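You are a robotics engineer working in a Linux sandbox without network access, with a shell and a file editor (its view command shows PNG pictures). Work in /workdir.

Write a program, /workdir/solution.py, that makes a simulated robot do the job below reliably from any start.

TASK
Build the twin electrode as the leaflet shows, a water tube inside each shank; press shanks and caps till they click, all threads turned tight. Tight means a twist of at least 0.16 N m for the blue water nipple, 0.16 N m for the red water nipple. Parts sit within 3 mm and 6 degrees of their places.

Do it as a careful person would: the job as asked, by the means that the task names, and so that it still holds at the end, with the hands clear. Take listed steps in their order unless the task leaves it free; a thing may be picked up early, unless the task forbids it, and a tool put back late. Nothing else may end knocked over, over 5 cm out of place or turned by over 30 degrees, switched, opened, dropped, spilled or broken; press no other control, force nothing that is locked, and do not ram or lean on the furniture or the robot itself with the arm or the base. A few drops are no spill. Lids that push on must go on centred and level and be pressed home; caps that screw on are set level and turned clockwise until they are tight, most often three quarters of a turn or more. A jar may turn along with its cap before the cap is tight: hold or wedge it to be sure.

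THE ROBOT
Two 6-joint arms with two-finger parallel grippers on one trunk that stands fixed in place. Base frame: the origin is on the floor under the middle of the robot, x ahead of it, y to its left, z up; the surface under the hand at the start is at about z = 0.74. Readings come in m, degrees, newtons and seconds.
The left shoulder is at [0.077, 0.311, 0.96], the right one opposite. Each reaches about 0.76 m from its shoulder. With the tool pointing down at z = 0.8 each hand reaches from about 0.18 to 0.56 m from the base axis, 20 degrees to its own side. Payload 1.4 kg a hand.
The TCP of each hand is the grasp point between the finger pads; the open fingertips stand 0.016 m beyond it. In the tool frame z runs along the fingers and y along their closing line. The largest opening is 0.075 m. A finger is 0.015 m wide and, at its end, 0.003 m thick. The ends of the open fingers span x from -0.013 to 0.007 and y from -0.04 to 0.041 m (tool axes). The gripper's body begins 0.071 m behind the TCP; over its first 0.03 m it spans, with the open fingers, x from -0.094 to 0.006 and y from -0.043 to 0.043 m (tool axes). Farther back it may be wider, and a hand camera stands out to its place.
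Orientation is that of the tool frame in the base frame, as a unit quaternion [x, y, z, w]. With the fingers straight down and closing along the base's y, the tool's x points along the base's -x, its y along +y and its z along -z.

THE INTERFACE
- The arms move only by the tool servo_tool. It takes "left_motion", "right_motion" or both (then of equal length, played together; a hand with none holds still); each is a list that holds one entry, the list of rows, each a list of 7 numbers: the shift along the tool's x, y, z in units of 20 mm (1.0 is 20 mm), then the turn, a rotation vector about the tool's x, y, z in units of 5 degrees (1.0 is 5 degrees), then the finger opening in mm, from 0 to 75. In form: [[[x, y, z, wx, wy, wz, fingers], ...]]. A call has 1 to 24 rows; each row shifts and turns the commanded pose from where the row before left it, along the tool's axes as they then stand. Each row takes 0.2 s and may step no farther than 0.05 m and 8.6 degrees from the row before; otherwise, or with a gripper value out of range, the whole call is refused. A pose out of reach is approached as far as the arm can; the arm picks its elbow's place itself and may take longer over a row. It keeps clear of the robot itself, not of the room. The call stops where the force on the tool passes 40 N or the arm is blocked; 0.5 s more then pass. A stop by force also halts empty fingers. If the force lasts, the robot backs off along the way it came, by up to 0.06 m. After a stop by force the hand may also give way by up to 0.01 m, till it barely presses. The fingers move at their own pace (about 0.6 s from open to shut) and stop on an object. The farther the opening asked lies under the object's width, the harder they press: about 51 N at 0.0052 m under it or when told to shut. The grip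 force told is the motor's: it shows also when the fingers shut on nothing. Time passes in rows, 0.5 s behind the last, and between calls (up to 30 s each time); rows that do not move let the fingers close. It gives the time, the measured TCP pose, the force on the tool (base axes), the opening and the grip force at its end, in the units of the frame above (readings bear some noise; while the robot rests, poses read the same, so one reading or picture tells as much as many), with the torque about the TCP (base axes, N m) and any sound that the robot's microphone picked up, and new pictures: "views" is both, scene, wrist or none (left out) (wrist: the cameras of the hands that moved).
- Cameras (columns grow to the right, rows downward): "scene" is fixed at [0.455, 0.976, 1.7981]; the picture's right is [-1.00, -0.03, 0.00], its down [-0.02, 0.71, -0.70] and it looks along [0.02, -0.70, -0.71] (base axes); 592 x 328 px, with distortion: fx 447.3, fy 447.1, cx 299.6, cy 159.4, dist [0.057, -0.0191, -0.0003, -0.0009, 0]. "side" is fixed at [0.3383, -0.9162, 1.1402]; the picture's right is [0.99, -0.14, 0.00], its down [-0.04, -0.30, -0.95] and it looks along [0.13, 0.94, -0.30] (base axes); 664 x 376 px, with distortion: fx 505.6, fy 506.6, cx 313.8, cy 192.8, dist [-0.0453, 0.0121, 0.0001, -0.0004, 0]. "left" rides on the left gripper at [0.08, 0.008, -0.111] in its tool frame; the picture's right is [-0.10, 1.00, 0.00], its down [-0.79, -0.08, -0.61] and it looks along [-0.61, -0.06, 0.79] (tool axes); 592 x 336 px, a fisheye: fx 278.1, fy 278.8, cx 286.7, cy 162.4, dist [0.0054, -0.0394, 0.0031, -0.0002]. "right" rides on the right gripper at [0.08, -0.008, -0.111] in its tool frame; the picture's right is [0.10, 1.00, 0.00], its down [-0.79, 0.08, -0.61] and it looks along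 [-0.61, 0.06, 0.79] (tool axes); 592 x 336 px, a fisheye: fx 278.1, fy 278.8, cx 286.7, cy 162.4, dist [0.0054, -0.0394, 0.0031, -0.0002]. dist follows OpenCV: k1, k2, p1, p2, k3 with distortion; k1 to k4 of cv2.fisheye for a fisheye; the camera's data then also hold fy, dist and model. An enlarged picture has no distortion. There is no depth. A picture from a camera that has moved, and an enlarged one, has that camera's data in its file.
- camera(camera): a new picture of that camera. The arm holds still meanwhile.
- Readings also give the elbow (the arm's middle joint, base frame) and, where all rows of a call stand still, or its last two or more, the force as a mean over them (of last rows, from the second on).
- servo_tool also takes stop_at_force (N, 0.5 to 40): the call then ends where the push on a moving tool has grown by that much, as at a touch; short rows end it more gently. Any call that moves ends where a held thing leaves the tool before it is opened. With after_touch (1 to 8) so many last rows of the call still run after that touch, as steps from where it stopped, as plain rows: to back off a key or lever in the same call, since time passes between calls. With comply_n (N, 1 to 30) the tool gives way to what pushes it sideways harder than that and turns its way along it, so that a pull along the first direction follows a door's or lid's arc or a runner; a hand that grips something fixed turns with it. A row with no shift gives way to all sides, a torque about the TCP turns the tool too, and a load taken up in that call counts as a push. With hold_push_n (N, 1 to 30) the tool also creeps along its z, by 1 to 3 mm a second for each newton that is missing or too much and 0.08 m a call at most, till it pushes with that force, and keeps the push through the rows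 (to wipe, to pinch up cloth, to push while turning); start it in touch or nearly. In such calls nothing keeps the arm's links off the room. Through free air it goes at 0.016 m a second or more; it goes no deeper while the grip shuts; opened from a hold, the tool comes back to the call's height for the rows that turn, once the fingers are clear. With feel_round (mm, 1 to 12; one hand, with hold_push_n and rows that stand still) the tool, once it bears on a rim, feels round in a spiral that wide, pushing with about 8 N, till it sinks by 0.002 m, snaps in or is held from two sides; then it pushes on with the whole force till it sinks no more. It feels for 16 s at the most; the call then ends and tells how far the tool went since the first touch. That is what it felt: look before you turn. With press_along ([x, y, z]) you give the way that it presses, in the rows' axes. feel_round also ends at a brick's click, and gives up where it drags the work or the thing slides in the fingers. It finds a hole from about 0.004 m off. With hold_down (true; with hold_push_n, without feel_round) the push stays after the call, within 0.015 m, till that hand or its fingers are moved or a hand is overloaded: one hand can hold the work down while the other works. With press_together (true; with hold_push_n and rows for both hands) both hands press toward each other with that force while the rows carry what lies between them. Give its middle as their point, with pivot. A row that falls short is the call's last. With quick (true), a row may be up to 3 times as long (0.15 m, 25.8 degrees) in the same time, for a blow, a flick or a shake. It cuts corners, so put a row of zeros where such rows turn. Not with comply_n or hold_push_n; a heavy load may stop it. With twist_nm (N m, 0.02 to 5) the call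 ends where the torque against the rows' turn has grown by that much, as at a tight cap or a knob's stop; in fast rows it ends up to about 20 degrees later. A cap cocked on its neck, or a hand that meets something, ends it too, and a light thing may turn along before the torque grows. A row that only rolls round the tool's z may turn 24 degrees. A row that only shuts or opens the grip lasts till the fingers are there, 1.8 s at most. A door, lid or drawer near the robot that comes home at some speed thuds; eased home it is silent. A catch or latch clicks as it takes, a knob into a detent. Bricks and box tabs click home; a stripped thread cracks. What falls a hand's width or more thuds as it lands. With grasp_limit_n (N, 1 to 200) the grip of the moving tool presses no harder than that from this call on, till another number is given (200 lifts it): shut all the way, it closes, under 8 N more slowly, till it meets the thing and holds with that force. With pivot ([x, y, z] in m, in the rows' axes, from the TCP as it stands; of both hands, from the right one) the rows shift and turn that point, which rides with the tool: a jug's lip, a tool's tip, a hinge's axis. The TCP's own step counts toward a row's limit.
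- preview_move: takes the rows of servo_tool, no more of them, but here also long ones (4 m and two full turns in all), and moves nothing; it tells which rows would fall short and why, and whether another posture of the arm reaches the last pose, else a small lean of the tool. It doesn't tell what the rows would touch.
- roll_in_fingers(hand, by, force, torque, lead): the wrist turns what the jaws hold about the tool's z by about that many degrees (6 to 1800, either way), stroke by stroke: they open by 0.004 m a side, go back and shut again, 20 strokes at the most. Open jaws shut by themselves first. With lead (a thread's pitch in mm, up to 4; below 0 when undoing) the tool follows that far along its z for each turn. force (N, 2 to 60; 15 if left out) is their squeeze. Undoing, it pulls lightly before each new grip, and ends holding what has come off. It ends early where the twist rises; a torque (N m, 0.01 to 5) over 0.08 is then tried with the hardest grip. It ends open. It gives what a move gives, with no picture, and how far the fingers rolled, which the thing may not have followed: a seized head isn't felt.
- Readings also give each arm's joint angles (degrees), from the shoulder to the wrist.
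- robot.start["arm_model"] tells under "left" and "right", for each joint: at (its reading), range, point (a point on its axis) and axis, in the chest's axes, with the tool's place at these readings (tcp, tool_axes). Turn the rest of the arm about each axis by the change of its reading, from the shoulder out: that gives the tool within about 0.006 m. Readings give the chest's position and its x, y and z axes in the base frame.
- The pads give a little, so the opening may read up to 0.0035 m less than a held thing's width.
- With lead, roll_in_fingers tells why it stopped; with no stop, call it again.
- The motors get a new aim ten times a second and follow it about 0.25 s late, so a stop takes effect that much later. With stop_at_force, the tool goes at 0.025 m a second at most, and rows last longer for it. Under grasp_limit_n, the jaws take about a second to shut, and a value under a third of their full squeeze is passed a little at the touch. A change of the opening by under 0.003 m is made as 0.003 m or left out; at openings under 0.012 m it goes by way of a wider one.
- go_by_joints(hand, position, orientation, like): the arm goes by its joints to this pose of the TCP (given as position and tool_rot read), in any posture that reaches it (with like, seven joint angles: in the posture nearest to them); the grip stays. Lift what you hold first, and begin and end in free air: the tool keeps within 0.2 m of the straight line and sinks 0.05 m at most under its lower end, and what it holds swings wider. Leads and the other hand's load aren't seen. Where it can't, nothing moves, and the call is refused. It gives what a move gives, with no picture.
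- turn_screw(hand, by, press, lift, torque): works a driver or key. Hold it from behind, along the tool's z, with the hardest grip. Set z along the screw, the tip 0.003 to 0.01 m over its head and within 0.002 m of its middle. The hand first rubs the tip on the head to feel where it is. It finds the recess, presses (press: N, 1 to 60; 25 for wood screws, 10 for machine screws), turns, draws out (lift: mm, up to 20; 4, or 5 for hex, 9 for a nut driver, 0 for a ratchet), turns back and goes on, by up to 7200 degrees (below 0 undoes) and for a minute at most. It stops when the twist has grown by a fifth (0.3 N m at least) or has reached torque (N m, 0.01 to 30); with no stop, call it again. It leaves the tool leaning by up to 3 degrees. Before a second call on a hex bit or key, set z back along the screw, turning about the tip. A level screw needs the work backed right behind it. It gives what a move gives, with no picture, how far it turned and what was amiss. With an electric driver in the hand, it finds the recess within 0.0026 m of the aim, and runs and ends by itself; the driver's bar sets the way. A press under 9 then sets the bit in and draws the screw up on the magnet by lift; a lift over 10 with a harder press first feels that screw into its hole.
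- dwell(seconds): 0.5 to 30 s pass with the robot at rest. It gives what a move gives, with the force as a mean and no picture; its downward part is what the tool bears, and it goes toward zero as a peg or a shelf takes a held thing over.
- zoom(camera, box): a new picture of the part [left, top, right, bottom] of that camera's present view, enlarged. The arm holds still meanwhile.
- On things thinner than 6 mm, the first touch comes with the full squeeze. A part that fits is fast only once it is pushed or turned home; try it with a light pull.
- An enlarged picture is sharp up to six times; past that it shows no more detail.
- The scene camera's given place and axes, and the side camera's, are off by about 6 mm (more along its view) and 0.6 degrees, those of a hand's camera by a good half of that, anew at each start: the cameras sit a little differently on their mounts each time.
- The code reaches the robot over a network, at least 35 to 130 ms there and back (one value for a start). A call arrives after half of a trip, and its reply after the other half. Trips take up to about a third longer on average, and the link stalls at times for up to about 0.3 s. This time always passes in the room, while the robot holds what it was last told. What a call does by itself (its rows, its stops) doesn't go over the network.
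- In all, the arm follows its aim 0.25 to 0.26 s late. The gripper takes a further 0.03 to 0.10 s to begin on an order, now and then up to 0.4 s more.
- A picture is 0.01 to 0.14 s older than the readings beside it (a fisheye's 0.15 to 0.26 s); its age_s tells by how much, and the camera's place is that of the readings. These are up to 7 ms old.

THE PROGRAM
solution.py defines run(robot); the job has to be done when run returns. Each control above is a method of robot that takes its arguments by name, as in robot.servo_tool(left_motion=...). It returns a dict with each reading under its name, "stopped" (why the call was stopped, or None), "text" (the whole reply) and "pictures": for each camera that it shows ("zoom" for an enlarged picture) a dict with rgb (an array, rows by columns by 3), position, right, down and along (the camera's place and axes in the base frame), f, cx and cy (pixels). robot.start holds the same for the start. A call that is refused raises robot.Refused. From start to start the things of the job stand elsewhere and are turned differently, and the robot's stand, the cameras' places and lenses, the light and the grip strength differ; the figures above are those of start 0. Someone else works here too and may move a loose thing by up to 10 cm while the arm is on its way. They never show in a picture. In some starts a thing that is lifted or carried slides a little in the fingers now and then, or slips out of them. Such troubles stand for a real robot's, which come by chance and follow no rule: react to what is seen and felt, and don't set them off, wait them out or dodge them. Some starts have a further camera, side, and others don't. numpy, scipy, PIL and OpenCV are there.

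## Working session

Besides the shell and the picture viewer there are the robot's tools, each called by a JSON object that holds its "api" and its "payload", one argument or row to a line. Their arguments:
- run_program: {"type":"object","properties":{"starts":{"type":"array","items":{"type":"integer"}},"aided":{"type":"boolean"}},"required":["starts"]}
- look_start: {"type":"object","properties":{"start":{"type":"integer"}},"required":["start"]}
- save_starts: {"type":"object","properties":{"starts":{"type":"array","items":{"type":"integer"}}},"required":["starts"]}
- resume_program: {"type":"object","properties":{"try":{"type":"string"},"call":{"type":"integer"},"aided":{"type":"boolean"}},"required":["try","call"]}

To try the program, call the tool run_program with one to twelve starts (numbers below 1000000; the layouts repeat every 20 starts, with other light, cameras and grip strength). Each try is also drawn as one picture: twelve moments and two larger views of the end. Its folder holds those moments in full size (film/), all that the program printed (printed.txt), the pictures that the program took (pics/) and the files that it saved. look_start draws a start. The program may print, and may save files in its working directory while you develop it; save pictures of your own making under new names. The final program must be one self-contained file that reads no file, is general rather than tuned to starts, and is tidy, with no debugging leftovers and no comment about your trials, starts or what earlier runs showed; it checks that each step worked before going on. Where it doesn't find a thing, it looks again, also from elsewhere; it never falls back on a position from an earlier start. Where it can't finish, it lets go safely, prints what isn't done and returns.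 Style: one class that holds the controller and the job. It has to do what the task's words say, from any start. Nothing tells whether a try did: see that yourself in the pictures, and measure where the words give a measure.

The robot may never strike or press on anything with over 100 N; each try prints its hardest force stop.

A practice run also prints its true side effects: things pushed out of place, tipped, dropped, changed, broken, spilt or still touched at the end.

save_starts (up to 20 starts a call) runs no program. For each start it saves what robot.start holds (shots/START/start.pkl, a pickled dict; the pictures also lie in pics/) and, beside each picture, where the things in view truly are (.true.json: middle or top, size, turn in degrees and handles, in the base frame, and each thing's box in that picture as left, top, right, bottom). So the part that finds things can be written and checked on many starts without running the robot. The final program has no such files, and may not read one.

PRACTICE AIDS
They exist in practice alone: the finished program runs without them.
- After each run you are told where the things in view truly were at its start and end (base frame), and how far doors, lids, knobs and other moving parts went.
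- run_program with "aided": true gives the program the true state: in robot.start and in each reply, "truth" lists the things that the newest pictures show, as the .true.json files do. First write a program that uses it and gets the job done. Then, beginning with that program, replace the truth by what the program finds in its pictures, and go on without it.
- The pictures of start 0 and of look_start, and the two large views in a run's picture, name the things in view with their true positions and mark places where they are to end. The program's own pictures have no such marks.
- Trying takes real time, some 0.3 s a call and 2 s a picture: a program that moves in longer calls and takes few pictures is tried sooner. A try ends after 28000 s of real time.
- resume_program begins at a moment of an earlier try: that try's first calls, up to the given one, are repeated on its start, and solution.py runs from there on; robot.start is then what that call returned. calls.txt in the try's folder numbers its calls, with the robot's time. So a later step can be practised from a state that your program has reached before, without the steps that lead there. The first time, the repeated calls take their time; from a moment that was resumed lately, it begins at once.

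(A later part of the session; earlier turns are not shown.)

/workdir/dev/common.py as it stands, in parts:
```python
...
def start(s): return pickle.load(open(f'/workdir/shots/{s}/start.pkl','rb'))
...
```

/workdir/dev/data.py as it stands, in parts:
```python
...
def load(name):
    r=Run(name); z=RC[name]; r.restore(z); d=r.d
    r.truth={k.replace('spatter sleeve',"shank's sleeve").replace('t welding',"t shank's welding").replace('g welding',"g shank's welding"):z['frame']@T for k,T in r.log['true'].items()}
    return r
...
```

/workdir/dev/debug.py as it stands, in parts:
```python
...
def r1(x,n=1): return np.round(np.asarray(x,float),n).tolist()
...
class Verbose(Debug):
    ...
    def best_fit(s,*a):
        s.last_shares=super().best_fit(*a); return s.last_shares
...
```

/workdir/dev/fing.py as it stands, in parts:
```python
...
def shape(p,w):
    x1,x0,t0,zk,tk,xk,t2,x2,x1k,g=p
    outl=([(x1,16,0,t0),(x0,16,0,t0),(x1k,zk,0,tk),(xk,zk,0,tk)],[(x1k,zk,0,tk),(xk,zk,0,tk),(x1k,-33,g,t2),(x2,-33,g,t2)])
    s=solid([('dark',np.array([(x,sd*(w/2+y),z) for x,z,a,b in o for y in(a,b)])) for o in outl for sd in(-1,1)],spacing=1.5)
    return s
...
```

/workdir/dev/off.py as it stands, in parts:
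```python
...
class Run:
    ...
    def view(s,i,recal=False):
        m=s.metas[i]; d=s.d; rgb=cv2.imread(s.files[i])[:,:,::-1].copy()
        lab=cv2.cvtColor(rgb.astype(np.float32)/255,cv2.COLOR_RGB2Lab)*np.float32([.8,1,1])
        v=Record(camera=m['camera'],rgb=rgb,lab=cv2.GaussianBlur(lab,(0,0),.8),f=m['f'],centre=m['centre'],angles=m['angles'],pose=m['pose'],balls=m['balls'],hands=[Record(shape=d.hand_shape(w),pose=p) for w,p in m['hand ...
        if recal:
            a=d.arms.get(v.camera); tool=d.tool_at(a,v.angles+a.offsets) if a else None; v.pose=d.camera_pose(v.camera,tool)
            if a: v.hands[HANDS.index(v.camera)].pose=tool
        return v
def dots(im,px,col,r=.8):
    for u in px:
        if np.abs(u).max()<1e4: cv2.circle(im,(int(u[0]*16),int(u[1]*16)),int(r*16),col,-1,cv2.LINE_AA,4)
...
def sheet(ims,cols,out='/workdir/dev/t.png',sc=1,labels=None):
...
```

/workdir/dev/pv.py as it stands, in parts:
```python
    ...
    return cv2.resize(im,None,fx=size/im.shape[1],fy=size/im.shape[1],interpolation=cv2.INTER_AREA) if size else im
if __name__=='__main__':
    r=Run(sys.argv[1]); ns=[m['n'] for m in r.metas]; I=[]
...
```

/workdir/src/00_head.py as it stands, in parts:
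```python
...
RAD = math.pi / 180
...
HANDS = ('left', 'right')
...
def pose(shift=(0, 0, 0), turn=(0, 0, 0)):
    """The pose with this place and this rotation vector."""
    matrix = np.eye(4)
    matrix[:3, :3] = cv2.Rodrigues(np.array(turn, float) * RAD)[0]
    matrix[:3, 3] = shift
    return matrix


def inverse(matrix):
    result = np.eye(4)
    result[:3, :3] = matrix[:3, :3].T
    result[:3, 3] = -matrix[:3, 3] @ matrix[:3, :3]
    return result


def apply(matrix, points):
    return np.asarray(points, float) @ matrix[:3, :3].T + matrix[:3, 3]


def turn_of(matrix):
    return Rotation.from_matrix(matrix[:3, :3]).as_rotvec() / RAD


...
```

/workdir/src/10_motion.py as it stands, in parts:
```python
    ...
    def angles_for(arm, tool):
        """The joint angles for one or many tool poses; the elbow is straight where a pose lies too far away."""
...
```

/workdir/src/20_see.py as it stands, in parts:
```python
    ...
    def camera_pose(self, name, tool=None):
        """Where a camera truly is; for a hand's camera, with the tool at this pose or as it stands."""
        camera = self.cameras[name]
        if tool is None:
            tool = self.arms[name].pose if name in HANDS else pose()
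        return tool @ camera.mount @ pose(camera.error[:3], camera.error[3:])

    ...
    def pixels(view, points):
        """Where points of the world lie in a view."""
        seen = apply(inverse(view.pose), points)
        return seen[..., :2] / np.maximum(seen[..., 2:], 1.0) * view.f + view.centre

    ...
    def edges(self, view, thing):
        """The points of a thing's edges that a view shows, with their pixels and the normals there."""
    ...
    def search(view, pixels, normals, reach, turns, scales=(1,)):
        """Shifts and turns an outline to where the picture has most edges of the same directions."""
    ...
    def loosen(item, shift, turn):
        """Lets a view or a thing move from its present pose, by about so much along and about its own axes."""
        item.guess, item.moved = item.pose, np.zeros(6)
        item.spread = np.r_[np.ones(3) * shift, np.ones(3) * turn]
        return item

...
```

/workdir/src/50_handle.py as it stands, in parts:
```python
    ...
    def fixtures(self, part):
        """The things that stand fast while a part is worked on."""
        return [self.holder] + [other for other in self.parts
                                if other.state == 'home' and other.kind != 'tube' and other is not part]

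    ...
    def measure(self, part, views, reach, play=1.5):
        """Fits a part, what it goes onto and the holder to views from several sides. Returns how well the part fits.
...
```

View /workdir/dev/t.png

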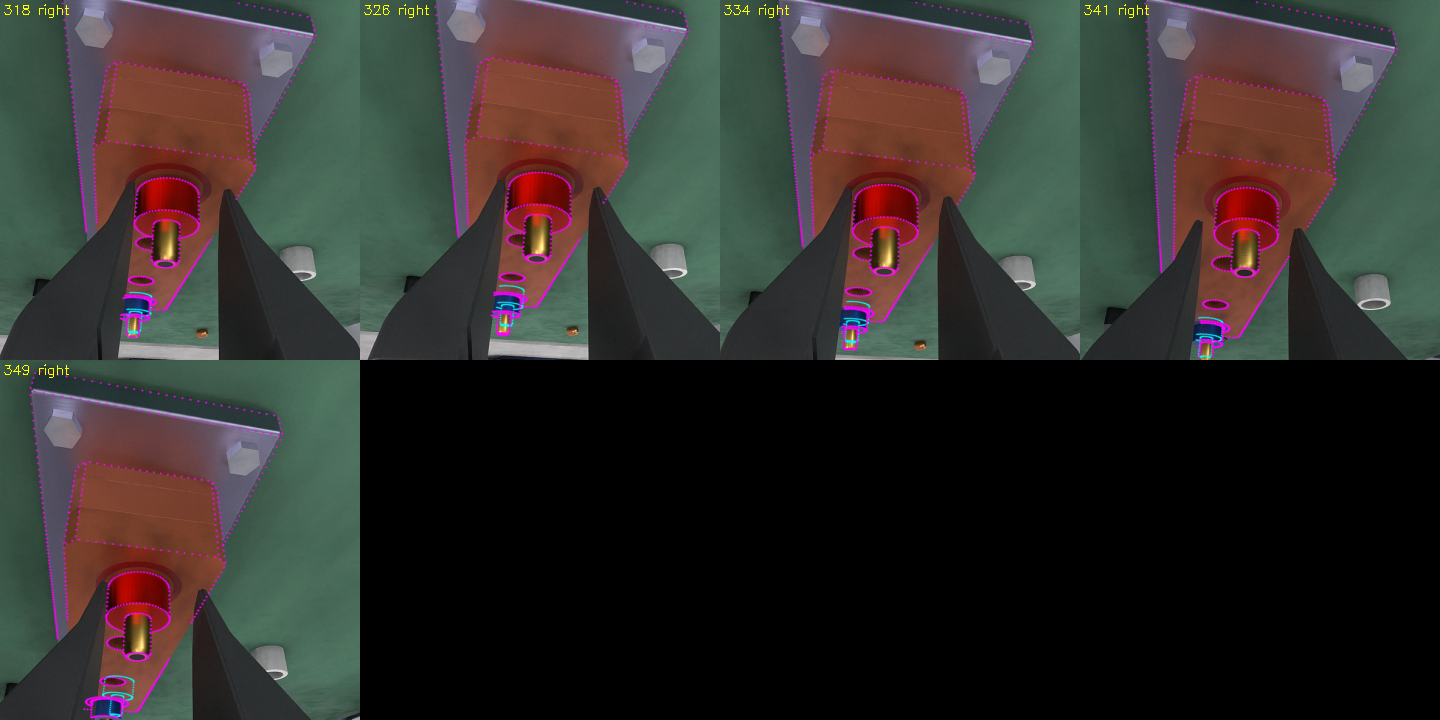

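```bash
cd /workdir/dev; cat calls.py; python3 calls.py 028_start107 318 352 j | cut -c1-220; cat > t9.py <<'E'
from off import *
r=Run('028_start107')
for m in r.metas:
    if 270<=m['n']<=376 and 'fit' in m:
        print(m['n'],m['camera'],'given',np.round(m['given'][:3,3],1),'guess',np.round(m['pose'][:3,3],1),'fit',np.round(m['fit'][0][:3,3],1),'turn',np.round(turn_of(m['fit'][0]@inverse(m['pose'])),1), np.round(m['angles'],1))
E
python3 t9.py
```

```text
"""python3 dev/calls.py RUN a b : the calls of a run"""
import pickle,sys,numpy as np
z=pickle.load(open(f'/workdir/runs/{sys.argv[1]}/log.pkl','rb')); a,b=map(int,sys.argv[2:4])
for n,name,k,r in z['calls']:
    if a<=n<=b:
        if name=='zoom': print(n,'zoom',k['camera']); continue
        h='left' if 'left_motion' in k else 'right'; rows=np.array(k[h+'_motion'][0])
        print(n,'t%.0f'%r['time'],h[0],{a:b for a,b in k.items() if 'motion' not in a and a!='views'},len(rows),'g%.0f'%rows[-1,6],np.round(np.array(r[h+'_position'])*1000-(0,0,740),1),'w%.1f'%(r[h+'_width']*1000),'F',np.round(r[h+'_ft_force']),'M',r[h+'_moment'],np.round(r[h+'_joint angles']).astype(int) if len(sys.argv)>4 else '',(r['stopped'] or '')[:60],[x for x in r if 'sound' in x or 'heard' in x])
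318 zoom right
319 t609 r {} 8 g36 [527.4  12.7  81.1] w35.6 F [ 0. -0. -1.] M [-0.04, 0.01, 0.02] [ 30  66   0  39  58  66 -59]  []
320 t612 r {} 8 g36 [529.5  14.6  86. ] w35.6 F [-2.  0. -0.] M [0.0, 0.01, -0.02] [ 30  67   0  37  59  66 -59]  []
321 t613 r {'grasp_limit_n': 20} 2 g0 [526.5  14.   82.6] w24.7 F [-1. -0. -0.] M [0.0, -0.01, -0.01] [ 30  67   0  38  59  66 -59]  []
322 t618 r {} 19 g0 [519.2  26.3  80.8] w24.7 F [-3. -3.  0.] M [-0.02, 0.08, 0.07] [ 38  65   0  41  57 111  63]  []
323 t618 r {} 1 g0 [519.4  26.8  81.2] w24.7 F [5. 4. 2.] M [-0.14, 0.16, 0.05] [ 38  65   0  41  57 111  63]  []
324 t619 r {} 2 g36 [518.   25.2  77.6] w35.6 F [ 2.  2. -0.] M [-0.01, 0.0, 0.02] [ 38  65   0  42  56 111  63]  []
325 t624 r {} 19 g36 [524.6  14.1  82.3] w35.6 F [-10.  -4.  -1.] M [-0.03, 0.0, -0.05] [ 31  65   0  41  57  66 -58]  []
326 zoom right
327 t627 r {} 8 g36 [526.1  15.5  81. ] w35.6 F [-9. -6. -1.] M [0.05, -0.06, 0.03] [ 31  68   0  36  60  66 -59]  []
328 t629 r {} 8 g36 [533.2  16.1  90.3] w35.6 F [4. 2. 0.] M [0.01, 0.04, 0.03] [ 30  68   0  34  60  66 -59]  []
329 t630 r {'grasp_limit_n': 20} 2 g0 [528.3  15.3  88.8] w24.3 F [-1.  0.  0.] M [0.05, -0.01, 0.01] [ 30  68   0  34  61  65 -58]  []
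330 t635 r {} 19 g0 [520.3  25.9  86.2] w24.1 F [-8. -8. -0.] M [-0.05, -0.02, 0.06] [ 38  66   0  39  59 111  63]  []
331 t636 r {} 1 g0 [521.3  26.1  86.7] w24.1 F [ 4.  4. -0.] M [-0.12, 0.11, 0.0] [ 38  66   0  38  59 111  63]  []
332 t637 r {} 2 g36 [519.   24.6  84.3] w36.2 F [6. 4. 0.] M [0.0, 0.06, 0.0] [ 38  66   0  39  59 111  63]  []
333 t641 r {} 19 g36 [530.   15.2  89.4] w36.2 F [-8. -4. -1.] M [0.01, 0.01, -0.02] [ 30  66   0  37  59  66 -58]  []
334 zoom right
335 t644 r {} 8 g36 [531.1  14.7  88.3] w36.2 F [ 2.  1. -0.] M [0.01, 0.01, -0.01] [ 30  69   0  33  62  66 -59]  []
336 t646 r {'grasp_limit_n': 20} 2 g0 [529.3  15.   88.8] w24.3 F [ 2.  0. -0.] M [0.03, 0.05, 0.0] [ 30  69   0  33  62  66 -59]  []
337 t650 r {} 19 g0 [527.6  31.3  96.1] w24.1 F [4. 3. 0.] M [0.02, 0.03, 0.02] [ 38  68   0  33  61 111  63]  []
338 t651 r {} 1 g0 [522.1  27.9  86.7] w24.1 F [-1. -1.  1.] M [-0.04, 0.03, -0.01] [ 38  68   0  34  62 111  63]  []
339 t652 r {} 2 g36 [524.7  27.7  87.5] w36.2 F [6. 5. 0.] M [-0.04, 0.0, -0.03] [ 38  68   0  34  61 111  63]  []
340 t657 r {} 19 g36 [532.5  18.1 102.2] w36.2 F [-7. -4.  0.] M [0.03, -0.05, -0.06] [ 30  66   0  36  59  66 -58]  []
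341 zoom right
342 t659 r {} 8 g36 [532.3  15.2  91.9] w36.2 F [4. 2. 0.] M [0.0, 0.03, 0.02] [ 30  69   0  32  62  66 -59]  []
343 t662 r {} 8 g36 [529.7  14.4  87.3] w36.2 F [ 2.  2. -0.] M [-0.02, 0.0, 0.01] [ 30  69   0  33  62  66 -59]  []
344 t663 r {'grasp_limit_n': 20} 2 g0 [528.   13.8  89.1] w24.1 F [-6. -2. -0.] M [0.02, -0.03, -0.04] [ 30  68   0  34  62  66 -58]  []
345 t668 r {} 19 g0 [522.   27.5  89.1] w24.3 F [-12.  -9.  -1.] M [0.09, -0.02, 0.0] [ 38  67   0  36  60 111  63]  []
346 t668 r {} 1 g0 [520.4  26.7  86.8] w24.3 F [-8. -6.  1.] M [-0.01, -0.06, 0.0] [ 38  67   0  36  61 111  63]  []
347 t670 r {} 2 g36 [520.5  26.6  86. ] w36.4 F [3. 3. 0.] M [-0.05, 0.03, -0.02] [ 38  67   0  37  60 111  63]  []
348 t674 r {} 19 g36 [536.2  19.2 103.7] w36.4 F [-9. -4. -1.] M [0.04, 0.01, -0.04] [ 30  67   0  34  60  66 -58]  []
349 zoom right
350 t676 r {} 10 g36 [537.8  15.3  90. ] w36.4 F [-4. -2. -3.] M [-0.04, 0.01, 0.03] [ 30  71   0  27  64  65 -60] stopped in row 6 (right hand): the force on the tool passed  []
351 t677 r {} 8 g36 [530.3  10.6  75.6] w36.4 F [9. 4. 0.] M [-0.06, 0.04, -0.02] [ 30  72   0  29  64  65 -60] stopped in row 2 (right hand): the force on the tool passed  []
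352 t680 r {} 8 g36 [531.1  11.1  79.5] w36.4 F [ 4.  3. -0.] M [-0.01, 0.03, 0.02] [ 30  71   0  31  63  66 -60]  []
280 right given [ 532.4 -111.3  139.1] guess [ 532.  -129.1  132. ] fit [ 529.7 -128.4  132.7] turn [-0.6 -0.3 -0.2] [ 30.7  63.5  45.   54.2 -24.3 -58.2]
287 right given [ 534.3 -110.3  141. ] guess [ 532.4 -128.3  133.3] fit [ 529.8 -128.3  131.7] turn [-0.7 -0.  -0.3] [ 30.6  64.6  42.4  55.9 -24.5 -58.3]
295 right given [ 533.1 -111.6  140.4] guess [ 529.3 -130.7  129.7] fit [ 530.6 -128.3  133.8] turn [-0.6 -0.3 -0.1] [ 30.6  64.6  42.6  56.1 -24.3 -58.2]
303 right given [ 533.  -113.1  140.2] guess [ 531.  -130.7  132.1] fit [ 529.5 -129.4  132.6] turn [-0.7 -0.1 -0.3] [ 30.4  64.   43.8  55.6 -24.5 -58.5]
311 right given [ 534.1 -114.   140.1] guess [ 531.3 -131.3  131.1] fit [ 531.1 -130.3  132.7] turn [-0.9  0.1 -0.3] [ 30.3  64.   43.8  55.4 -24.5 -58.7]
318 right given [ 534.9 -112.4  141.7] guess [ 532.4 -130.1  132.5] fit [ 529.8 -129.8  133.1] turn [-0.9  0.3 -0.3] [ 30.4  64.6  42.3  56.4 -24.4 -58.8]
326 right given [ 535.8 -110.   145. ] guess [ 531.2 -128.7  134.6] fit [ 529.9 -128.7  133.4] turn [-1.2  0.7 -0. ] [ 30.6  64.5  41.7  56.2 -24.2 -58.2]
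334 right given [ 537.6 -111.   147.3] guess [ 530.7 -131.6  133.5] fit [ 530.7 -129.7  133.9] turn [-1.3  0.9  0. ] [ 30.4  65.9  38.5  58.7 -24.1 -58.5]
341 right given [ 539.3 -109.3  157.6] guess [ 531.1 -130.1  141.4] fit [ 532.8 -127.8  142.8] turn [-1.2  0.8 -0. ] [ 30.4  65.2  37.5  59.2 -24.5 -58.5]
349 right given [ 542.7 -107.6  160. ] guess [ 535.1 -128.2  142.7] fit [ 529.7 -130.   135.8] turn [-2.4  2.9 -0.2] [ 30.5  66.1  35.3  59.7 -24.1 -58.5]
355 right given [392.6 -64.7 192.2] guess [395.3 -85.4 186.2] fit [395.6 -87.2 185.4] turn [ 0.2 -0.1 -0. ] [35.3 40.2 75.8 29.2 -0.7  3.9]
358 right given [ 532.2 -131.5  178.1] guess [ 531.5 -147.3  170.8] fit [ 529.9 -147.   172.1] turn [-0.5 -0.4 -0. ] [ 28.7  59.4  43.9  60.3 -24.7 -59.9]
369 right given [ 531.6 -112.7  139.3] guess [ 530.8 -129.8  132.1] fit [ 529.3 -129.1  132.7] turn [-0.6 -0.4 -0.2] [ 30.6  63.4  45.1  54.7 -24.2 -58.6]
376 right given [ 531.9 -113.3  139.5] guess [ 530.6 -130.6  131.6] fit [ 530.1 -129.5  132.6] turn [-0.6 -0.4 -0.1] [ 30.5  63.7  44.6  55.2 -24.3 -58.6]
```

```bash
cd /workdir/dev; cat off.py | head -60; cat > t9.py <<'E'
from off import *
r=Run('028_start107'); d=r.d
a=d.arms['right']; print(a.offsets, d.cameras['right'].error)
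for m in r.metas:
    if 270<=m['n']<=400 and 'fit' in m and m['camera']=='right':
        T=m['fit'][0]@inverse(d.camera_pose('right',pose()))
        q=d.angles_for(a,T)
        print(m['n'],'read',np.round(m['angles'],1),'true-read-off',np.round(q-m['angles']-a.offsets,1),np.round(T[:3,3]))
E
python3 t9.py; python3 -c "
import pickle
z=pickle.load(open('/workdir/shots/0/start.pkl','rb'))
for j in z['arm_model']['right']['joints'] if 'joints' in z['arm_model']['right'] else z['arm_model']['right'].items(): print(j)
"
```

```text
"""offline access to a run: rebuilds the controller and its views"""
import sys,pickle,glob,types,time,numpy as np,cv2,os
sys.path.insert(0,'/workdir/dev'); import build
S=types.ModuleType('S'); exec(compile(build.text()+'\n'+open('/workdir/dev/debug.py').read(),'S','exec'),S.__dict__)
globals().update({k:v for k,v in S.__dict__.items() if not k.startswith('__')})
def fake(st):
    r=types.SimpleNamespace(start=pickle.load(open(f'/workdir/shots/{st%20}/start.pkl','rb')),Refused=Exception); return S.Debug(r)
class Run:
    def __init__(s,name):
        s.dir=f'/workdir/runs/{name}/'; s.log=pickle.load(open(s.dir+'log.pkl','rb')); s.metas=s.log['metas']; s.st=int(name.split('start')[1]); s.d=fake(s.st); s.restore(s.log['state'])
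        s.files=sorted(glob.glob(s.dir+'pics/*_zoom.png'),key=lambda f:int(os.path.basename(f).split('_')[0]))[-len(s.metas):]
    def restore(s,z):
        d=s.d; d.holder.pose=z['holder']
        for h,a in d.arms.items(): a.offsets=z['offsets'][h]
        for n,c in d.cameras.items():
            if n in z['errors']: c.error=z['errors'][n]; c.mount=z['mounts'][n]
    def view(s,i,recal=False):
        m=s.metas[i]; d=s.d; rgb=cv2.imread(s.files[i])[:,:,::-1].copy()
        lab=cv2.cvtColor(rgb.astype(np.float32)/255,cv2.COLOR_RGB2Lab)*np.float32([.8,1,1])
        v=Record(camera=m['camera'],rgb=rgb,lab=cv2.GaussianBlur(lab,(0,0),.8),f=m['f'],centre=m['centre'],angles=m['angles'],pose=m['pose'],balls=m['balls'],hands=[Record(shape=d.hand_shape(w),pose=p) for w,p in m['hands']],n=m['n'],meta=m)
        if recal:
            a=d.arms.get(v.camera); tool=d.tool_at(a,v.angles+a.offsets) if a else None; v.pose=d.camera_pose(v.camera,tool)
            if a: v.hands[HANDS.index(v.camera)].pose=tool
        return v
def dots(im,px,col,r=.8):
    for u in px:
        if np.abs(u).max()<1e4: cv2.circle(im,(int(u[0]*16),int(u[1]*16)),int(r*16),col,-1,cv2.LINE_AA,4)
def overlay(d,v,things,cols=((0,255,255),(255,0,255),(255,255,0)),im=None):
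    im=v.rgb[:,:,::-1].copy() if im is None else im
    for k,t in enumerate(things): dots(im,d.edges(v,t)[1],cols[min(k,len(cols)-1)])
    return im
def sheet(ims,cols,out='/workdir/dev/t.png',sc=1,labels=None):
    ims=[cv2.resize(i,None,fx=sc,fy=sc,interpolation=cv2.INTER_AREA) if sc!=1 else i for i in ims]
    H=max(i.shape[0] for i in ims); W=max(i.shape[1] for i in ims); o=np.zeros((H*((len(ims)+cols-1)//cols),W*cols,3),np.uint8)
    for k,i in enumerate(ims):
        i=np.ascontiguousarray(i)
        if labels: cv2.putText(i,str(labels[k]),(3,14),0,.45,(0,255,255),1)
        o[k//cols*H:k//cols*H+i.shape[0],k%cols*W:k%cols*W+i.shape[1]]=i
    cv2.imwrite(out,o)
[-1.5  0.4  0.2  4.2  1.1 -2.7] [-1.5 -3.3  5.9 -0.2  0.   0. ]
280 read [ 30.7  63.5  45.   54.2 -24.3 -58.2] true-read-off [ 0.2 -1.   1.9 -1.   0.7  0.2] [515. -12.  71.]
287 read [ 30.6  64.6  42.4  55.9 -24.5 -58.3] true-read-off [ 0.2 -1.3  3.3 -1.8  0.7  0.4] [515. -12.  70.]
295 read [ 30.6  64.6  42.6  56.1 -24.3 -58.2] true-read-off [ 0.2 -0.8  1.6 -0.8  0.7  0.2] [515. -12.  72.]
303 read [ 30.4  64.   43.8  55.6 -24.5 -58.5] true-read-off [ 0.3 -0.7  1.7 -0.9  0.8  0.4] [514. -13.  71.]
311 read [ 30.3  64.   43.8  55.4 -24.5 -58.7] true-read-off [ 0.3 -0.2  0.7 -0.1  0.9  0.4] [515. -14.  71.]
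318 read [ 30.4  64.6  42.3  56.4 -24.4 -58.8] true-read-off [ 0.3 -0.9  2.4 -1.   0.8  0.5] [514. -14.  71.]
326 read [ 30.6  64.5  41.7  56.2 -24.2 -58.2] true-read-off [ 0.2 -1.   3.1 -1.1  0.7  0.1] [514. -13.  71.]
334 read [ 30.4  65.9  38.5  58.7 -24.1 -58.5] true-read-off [ 0.3 -1.1  3.9 -1.4  0.7  0.1] [514. -14.  71.]
341 read [ 30.4  65.2  37.5  59.2 -24.5 -58.5] true-read-off [ 0.3 -1.3  4.5 -2.   0.7  0.2] [517. -11.  81.]
349 read [ 30.5  66.1  35.3  59.7 -24.1 -58.5] true-read-off [ 0.3 -1.2  6.6 -1.8  0.7  0.3] [513. -15.  72.]
355 read [35.3 40.2 75.8 29.2 -0.7  3.9] true-read-off [-0.2 -0.3  0.7 -0.6 -0.2 -0.1] [492. -13. 134.]
358 read [ 28.7  59.4  43.9  60.3 -24.7 -59.9] true-read-off [ 0.2 -0.8  1.4 -0.8  0.7  0.2] [515. -30. 111.]
369 read [ 30.6  63.4  45.1  54.7 -24.2 -58.6] true-read-off [ 0.2 -0.7  1.4 -0.9  0.8  0.3] [514. -13.  71.]
376 read [ 30.5  63.7  44.6  55.2 -24.3 -58.6] true-read-off [ 0.2 -0.6  1.3 -0.8  0.8  0.2] [514. -13.  70.]
('at', [-32.7, 4.31, 0.0, 94.01, 81.1, 90.84, -32.64])
('range', [[-148.0, 173.0], [-88.0, 118.0], [0.0, 0.0], [2.0, 175.0], [-88.0, 88.0], [2.0, 178.0], [-118.0, 118.0]])
('point', [[0.06, -0.3, -0.0409], [0.0768, -0.3108, 0.0], [0.0768, -0.3108, 0.0], [0.0935, -0.3215, 0.2633], [0.3049, -0.4572, 0.2871], [0.3387, -0.4789, 0.2136], [0.3055, -0.4582, 0.1779]])
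('axis', [[0.0, 0.0, 1.0], [0.5402, 0.8415, 0.0], [0.0, 0.0, 0.0], [0.5402, 0.8415, 0.0], [0.5402, 0.8415, 0.0], [-0.8415, 0.5402, -0.0101], [0.0006, -0.0178, -0.9998]])
('slides', [False, False, False, False, False, False, False])
('tcp', [0.2616, -0.4605, 0.0469])
('tool_axes', [[-1.0, 0.0011, -0.0006], [0.0012, 0.9998, -0.0178], [0.0006, -0.0178, -0.9998]])
```

```bash
cd /workdir; cd dev; cat > t9.py <<'E'
import glob,re,numpy as np
for f in sorted(glob.glob('/workdir/runs/02[5-9]*/notes.txt')):
    B=[];last=''
    for l in open(f):
        if 'STEP' in l: last=l.split('STEP')[1].strip()
        m=re.search(r' b \[(.*?)\]',l)
        if m: b=np.array(eval(m.group(1))); B.append((np.linalg.norm(b),l.split()[0],last,b))
    B.sort(key=lambda x:-x[0]); print(f.split('/')[3],[(round(b[0]),b[1],b[2]) for b in B[:2]], round(np.median([b[0] for b in B]),1) if B else '')
E
python3 t9.py
```

```text
025_start1 [] 
025_start13 [] 
025_start14 [] 
025_start21 [] 
025_start33 [] 
025_start53 [] 
026_start1 [] 
026_start14 [(5, '[122', 'short shank loose'), (1, '[118', 'short shank loose')] 1.0
026_start41 [] 
026_start74 [(5, '[122', 'short shank loose'), (2, '[118', 'short shank loose')] 1.7
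027_start44 [(6, '[757', 'short shank held'), (5, '[768', 'short shank held')] 2.4
027_start51 [(6, '[922', 'short shank held'), (6, '[930', 'short shank held')] 3.3
027_start55 [(6, '[188', 'blue water nipple set'), (6, '[700', 'long shank held')] 2.4
027_start56 [(5, '[706', 'short shank held'), (5, '[710', 'short shank held')] 3.0
027_start57 [(5, '[179', 'blue water nipple set'), (4, '[147', 'blue water nipple set')] 2.2
027_start58 [(4, '[157', 'blue water nipple set'), (4, '[195', 'blue water nipple set')] 1.7
027_start61 [(5, '[120', 'blue water nipple held'), (5, '[200', 'blue water nipple set')] 2.2
027_start62 [(5, '[224', 'red water nipple held'), (5, '[216', 'red water nipple held')] 2.2
027_start66 [(6, '[319', 'red water nipple set'), (6, '[312', 'red water nipple set')] 3.1
027_start70 [(6, '[563', 'red dust cap held'), (6, '[566', 'red dust cap held')] 2.8
027_start73 [(5, '[313', 'blue water nipple set'), (5, '[654', 'long shank held')] 2.0
027_start94 [(5, '[144', 'blue water nipple held'), (5, '[133', 'blue water nipple held')] 2.4
028_start100 [(7, '[637', 'short shank held'), (7, '[642', 'short shank held')] 2.0
028_start101 [(6, '[145', 'blue water nipple set'), (6, '[137', 'blue water nipple set')] 2.2
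028_start103 [(8, '[93', 'blue water nipple held'), (7, '[99', 'blue water nipple held')] 2.8
028_start105 [(5, '[310', 'red water nipple held'), (5, '[295', 'red water nipple held')] 2.8
028_start106 [(5, '[574', 'long shank held'), (5, '[579', 'long shank held')] 2.4
028_start107 [(29, '[349', 'red water nipple set'), (13, '[341', 'red water nipple set')] 2.2
028_start108 [(6, '[557', 'long shank held'), (5, '[127', 'blue water nipple set')] 2.8
028_start109 [(5, '[606', 'long shank held'), (5, '[82', 'blue water nipple held')] 2.4
028_start110 [(6, '[685', 'short shank held'), (6, '[688', 'short shank held')] 2.4
028_start111 [(5, '[119', 'blue water nipple held'), (5, '[167', 'blue water nipple set')] 2.4
028_start112 [(6, '[218', 'red water nipple held'), (5, '[224', 'red water nipple held')] 2.4
028_start119 [(5, '[661', 'short shank held'), (5, '[150', 'blue water nipple set')] 2.2
```

```bash
cd /workdir/dev; NOGUESS=1 SIZE=700 python3 pv.py 028_start100 783:790
```

```text
(no output)
```

View /workdir/dev/t.png

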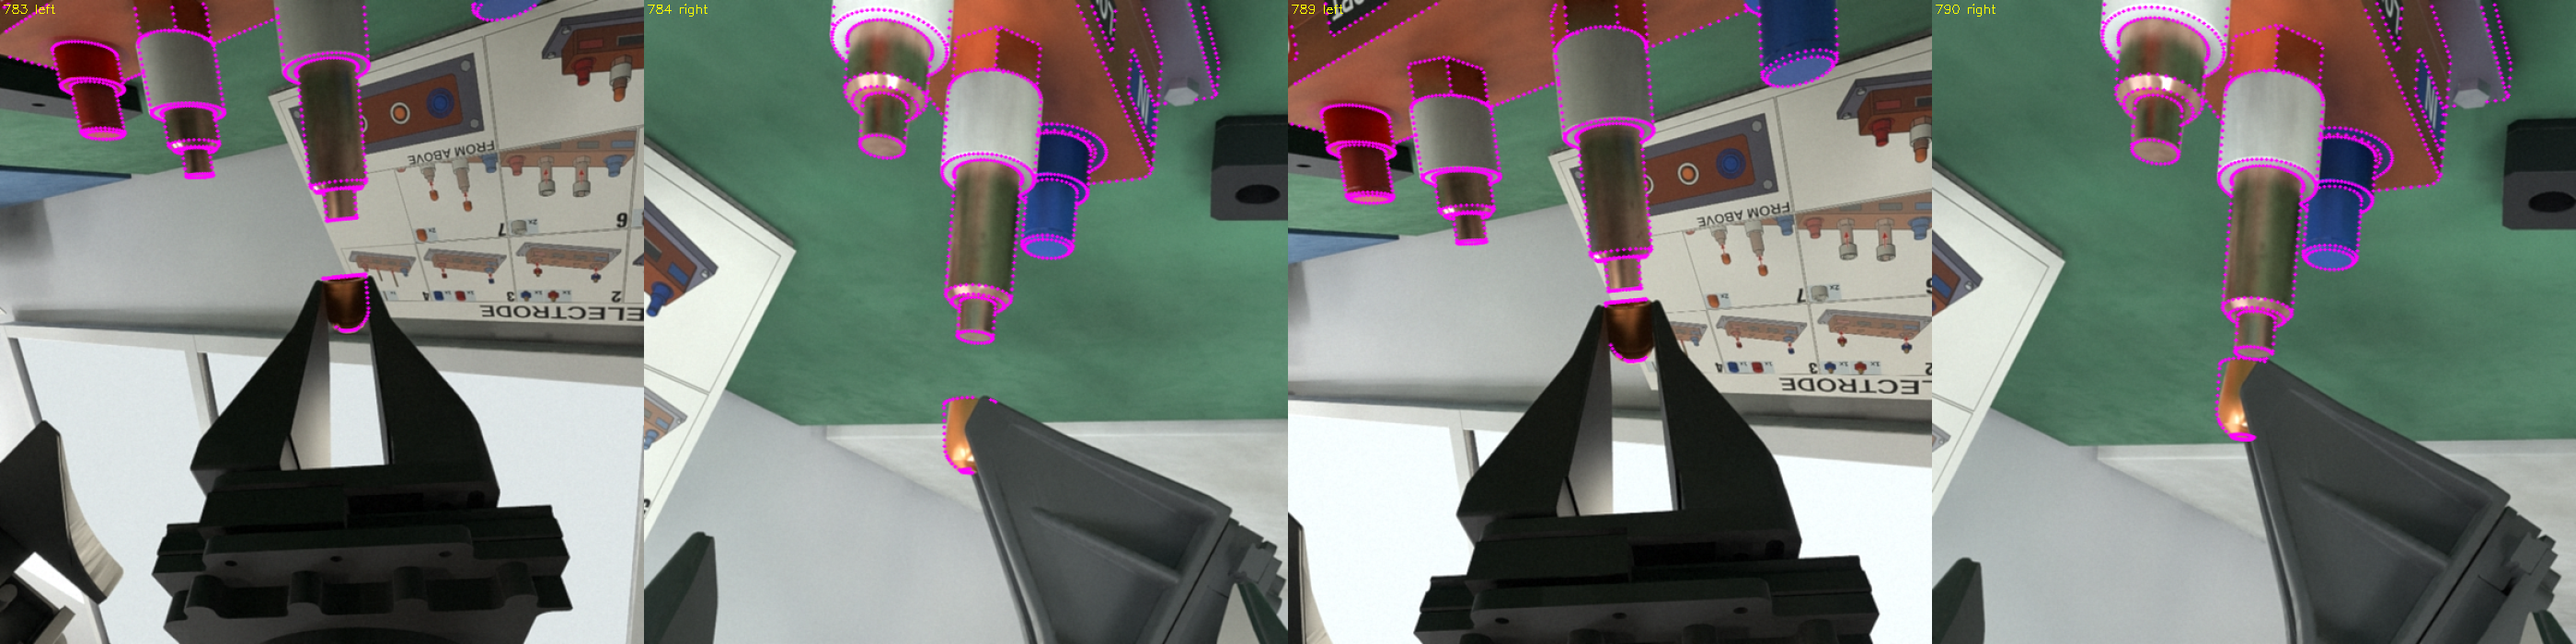

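```bash
cd /workdir/dev; cat > crop.py <<'E'
"""crop.py RUN 'part name' calls...: crops round a part, raw and with the fit"""
from off import *
import pv
def crop(r,n,name,half=45,sc=4):
    i=[m['n'] for m in r.metas].index(n); v=r.view(i); m=v.meta; d=r.d; d.holder.pose=m['holder']
    for p in d.parts: p.state,p.pose=m['parts'][p.name]
    p=[p for p in d.parts if p.name==name][0]
    if 'fit' in m: v.pose=m['fit'][0]; p.pose=m['fit'][1].get(name,p.pose)
    c=d.pixels(v,apply(p.pose,p.shape.centre)); M=np.float32([[sc,0,sc*(half-c[0])],[0,sc,sc*(half-c[1])]])
    a=cv2.warpAffine(v.rgb[:,:,::-1].copy(),M,(2*half*sc,2*half*sc),flags=cv2.INTER_CUBIC); b=a.copy()
    dots(b,d.edges(v,p)[1]@M[:,:2].T+M[:,2],(255,0,255),2); return a,b
if __name__=='__main__':
    r=Run(sys.argv[1]); ims=[crop(r,int(n),sys.argv[2],int(os.environ.get('HALF',60)),3) for n in sys.argv[3:]]
    sheet([i[0] for i in ims]+[i[1] for i in ims],len(ims),labels=sys.argv[3:]*2)
E
python3 crop.py 028_start100 "long shank's welding cap" 783 784 790 970
```

```text
(no output)
```

View /workdir/dev/t.png

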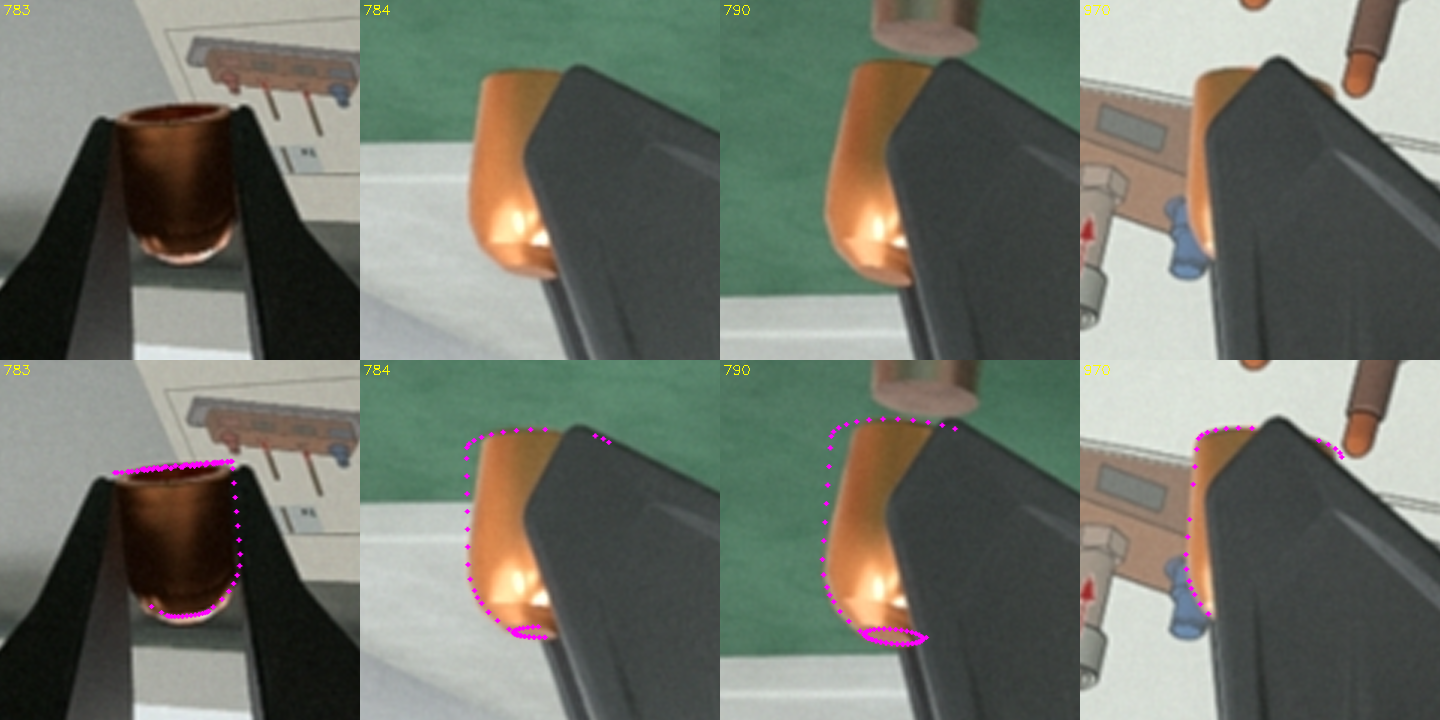

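```bash
cd /workdir/dev; cat > hm.py <<'E'
"""replay of the measurements of held parts: hm.py KINDS RUNS... ; prints lean errors"""
from off import *
import json
def groups(r):
    ms=r.metas; i=0
    while i<len(ms):
        m=ms[i]; held=[k for k,(s,p) in m['parts'].items() if s=='held']
        if held and 'fit' in m and held[0] in m['fit'][1]:
            g=[i]
            while g[-1]+1<len(ms) and ms[g[-1]+1]['n']==ms[g[-1]]['n']+1 and ms[g[-1]+1]['camera'] not in [ms[k]['camera'] for k in g]: g.append(g[-1]+1)
            yield held[0],g; i=g[-1]
        i+=1
def replay(r,name,g,first):
    d=r.d; m=r.metas[g[0]]; d.holder.pose=m['holder']; d.leaflet.pose=m['leaflet']
    for p in d.parts: p.state,p.pose=m['parts'][p.name]
    for b,T in zip(d.blocks,m['blocks']): b.pose=T
    p=[p for p in d.parts if p.name==name][0]; views=[r.view(i) for i in g]; spot=p.pose[:3,3]
    for v in views: del v.meta
    for k,v in enumerate(views):
        if d.best_fit([d.loosen(v,2.5,.7)],[v],d.fixtures(p),7)[0]>.5 and v.camera in HANDS:
            sh=apply(v.pose@inverse(v.guess),spot)-spot
            for h in [e.hands[HANDS.index(v.camera)] for e in views]: h.pose=pose(sh)@h.pose
            if k==0: p.pose=pose(sh)@p.pose
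    share=d.measure(p,views,8 if first else 2)
    T,n=r.metas[g[-1]]['true'].get(name,(None,0))
    if n<m['n']: return None
    old=r.metas[g[0]]['fit'][1][name]; tilt=lambda T:math.acos(min(1,T[2,2]))/RAD
    return dict(run=r.dir.split('/')[-2],n=m['n'],kind=p.kind,first=first,share=share,true=tilt(T),old=tilt(old),new=tilt(p.pose),guess=tilt(m['parts'][name][1]),lean=(inverse(d.holder.pose)@p.pose)[:2,2]/RAD,
                move=apply(inverse(old),p.pose[:3,3]))
if __name__=='__main__':
    kinds=sys.argv[1].split(','); R=[]
    for run in sys.argv[2:]:
        r=Run(run); last=(None,-99); c=0
        for name,g in groups(r):
            n=r.metas[g[0]]['n']; first=name!=last[0] or n-last[1]>22; last=name,n; c=0 if first else c+1
            if [p for p in r.d.parts if p.name==name][0].kind in kinds and c<3:
                z=replay(r,name,g,first)
                if z: R.append(z)
                if z and (os.environ.get('ALL') or max(abs(z['old']-z['true']),abs(z['new']-z['true']))>3.5): print(z['run'],z['n'],z['kind'],'first' if first else '','share %.2f true %.0f guess %.1f old %.1f new %.1f'%(z['share'],z['true'],z['guess'],z['old'],z['new']),r1(z['lean']),r1(z['move']),flush=True)
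    for k in kinds:
        Z=[z for z in R if z['kind']==k]
        print(k,len(Z),*['%s rms %.2f >3.5: %d'%(w,np.sqrt(np.mean([(z[w]-z['true'])**2 for z in Z])),sum(abs(z[w]-z['true'])>3.5 for z in Z)) for w in('old','new')],'min share %.2f'%min(z['share'] for z in Z))
E
export OMP_NUM_THREADS=1; time python3 hm.py cap $(cd ../runs; ls -d 028_*)
```

```text
028_start100 789 cap  share 0.85 true 8 guess 0.1 old 0.5 new 0.5 [-0.4, 0.3] [0.0, -0.0, 0.0]
028_start100 793 cap  share 0.85 true 9 guess 0.2 old 0.4 new 0.5 [-0.3, -0.4] [0.0, -0.0, 0.0]
028_start101 886 cap first share 0.74 true 1 guess 0.2 old 7.8 new 7.9 [-6.1, 4.9] [0.0, 0.1, -0.0]
028_start101 894 cap  share 0.70 true 9 guess 0.4 old 1.2 new 1.3 [-1.2, 0.4] [0.0, 0.0, 0.0]
028_start101 899 cap  share 0.72 true 10 guess 0.2 old 0.6 new 0.6 [-0.5, -0.4] [-0.0, -0.0, -0.0]
028_start106 804 cap first share 0.74 true 2 guess 0.1 old 9.3 new 9.3 [-8.3, 4.1] [0.0, 0.0, 0.0]
028_start106 811 cap  share 0.72 true 11 guess 0.1 old 1.3 new 1.3 [-1.3, 0.3] [0.0, 0.0, -0.0]
028_start106 814 cap  share 0.78 true 12 guess 0.1 old 4.1 new 4.1 [-3.4, 2.3] [0.0, 0.0, 0.0]
028_start108 775 cap first share 0.76 true 2 guess 0.2 old 8.5 new 8.5 [-5.9, 6.0] [0.0, 0.0, 0.0]
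028_start108 783 cap  share 0.76 true 10 guess 0.2 old 0.7 new 0.7 [-0.5, 0.5] [0.0, 0.0, 0.0]
028_start108 787 cap  share 0.72 true 11 guess 0.3 old 0.8 new 0.8 [-0.8, -0.2] [0.0, 0.0, 0.0]
028_start112 765 cap first share 0.90 true 1 guess 0.7 old 8.6 new 8.6 [-5.5, 6.5] [0.0, 0.0, 0.0]
028_start112 773 cap  share 0.85 true 9 guess 0.3 old 1.1 new 1.0 [-1.0, 0.1] [-0.0, 0.0, -0.0]
028_start112 777 cap  share 0.86 true 10 guess 0.2 old 0.3 new 0.3 [-0.2, -0.3] [-0.0, -0.0, 0.0]
cap 84 old rms 3.53 >3.5: 14 new rms 3.52 >3.5: 14 min share 0.70
real	1m36.648s
user	1m36.153s
sys	0m0.651s
```

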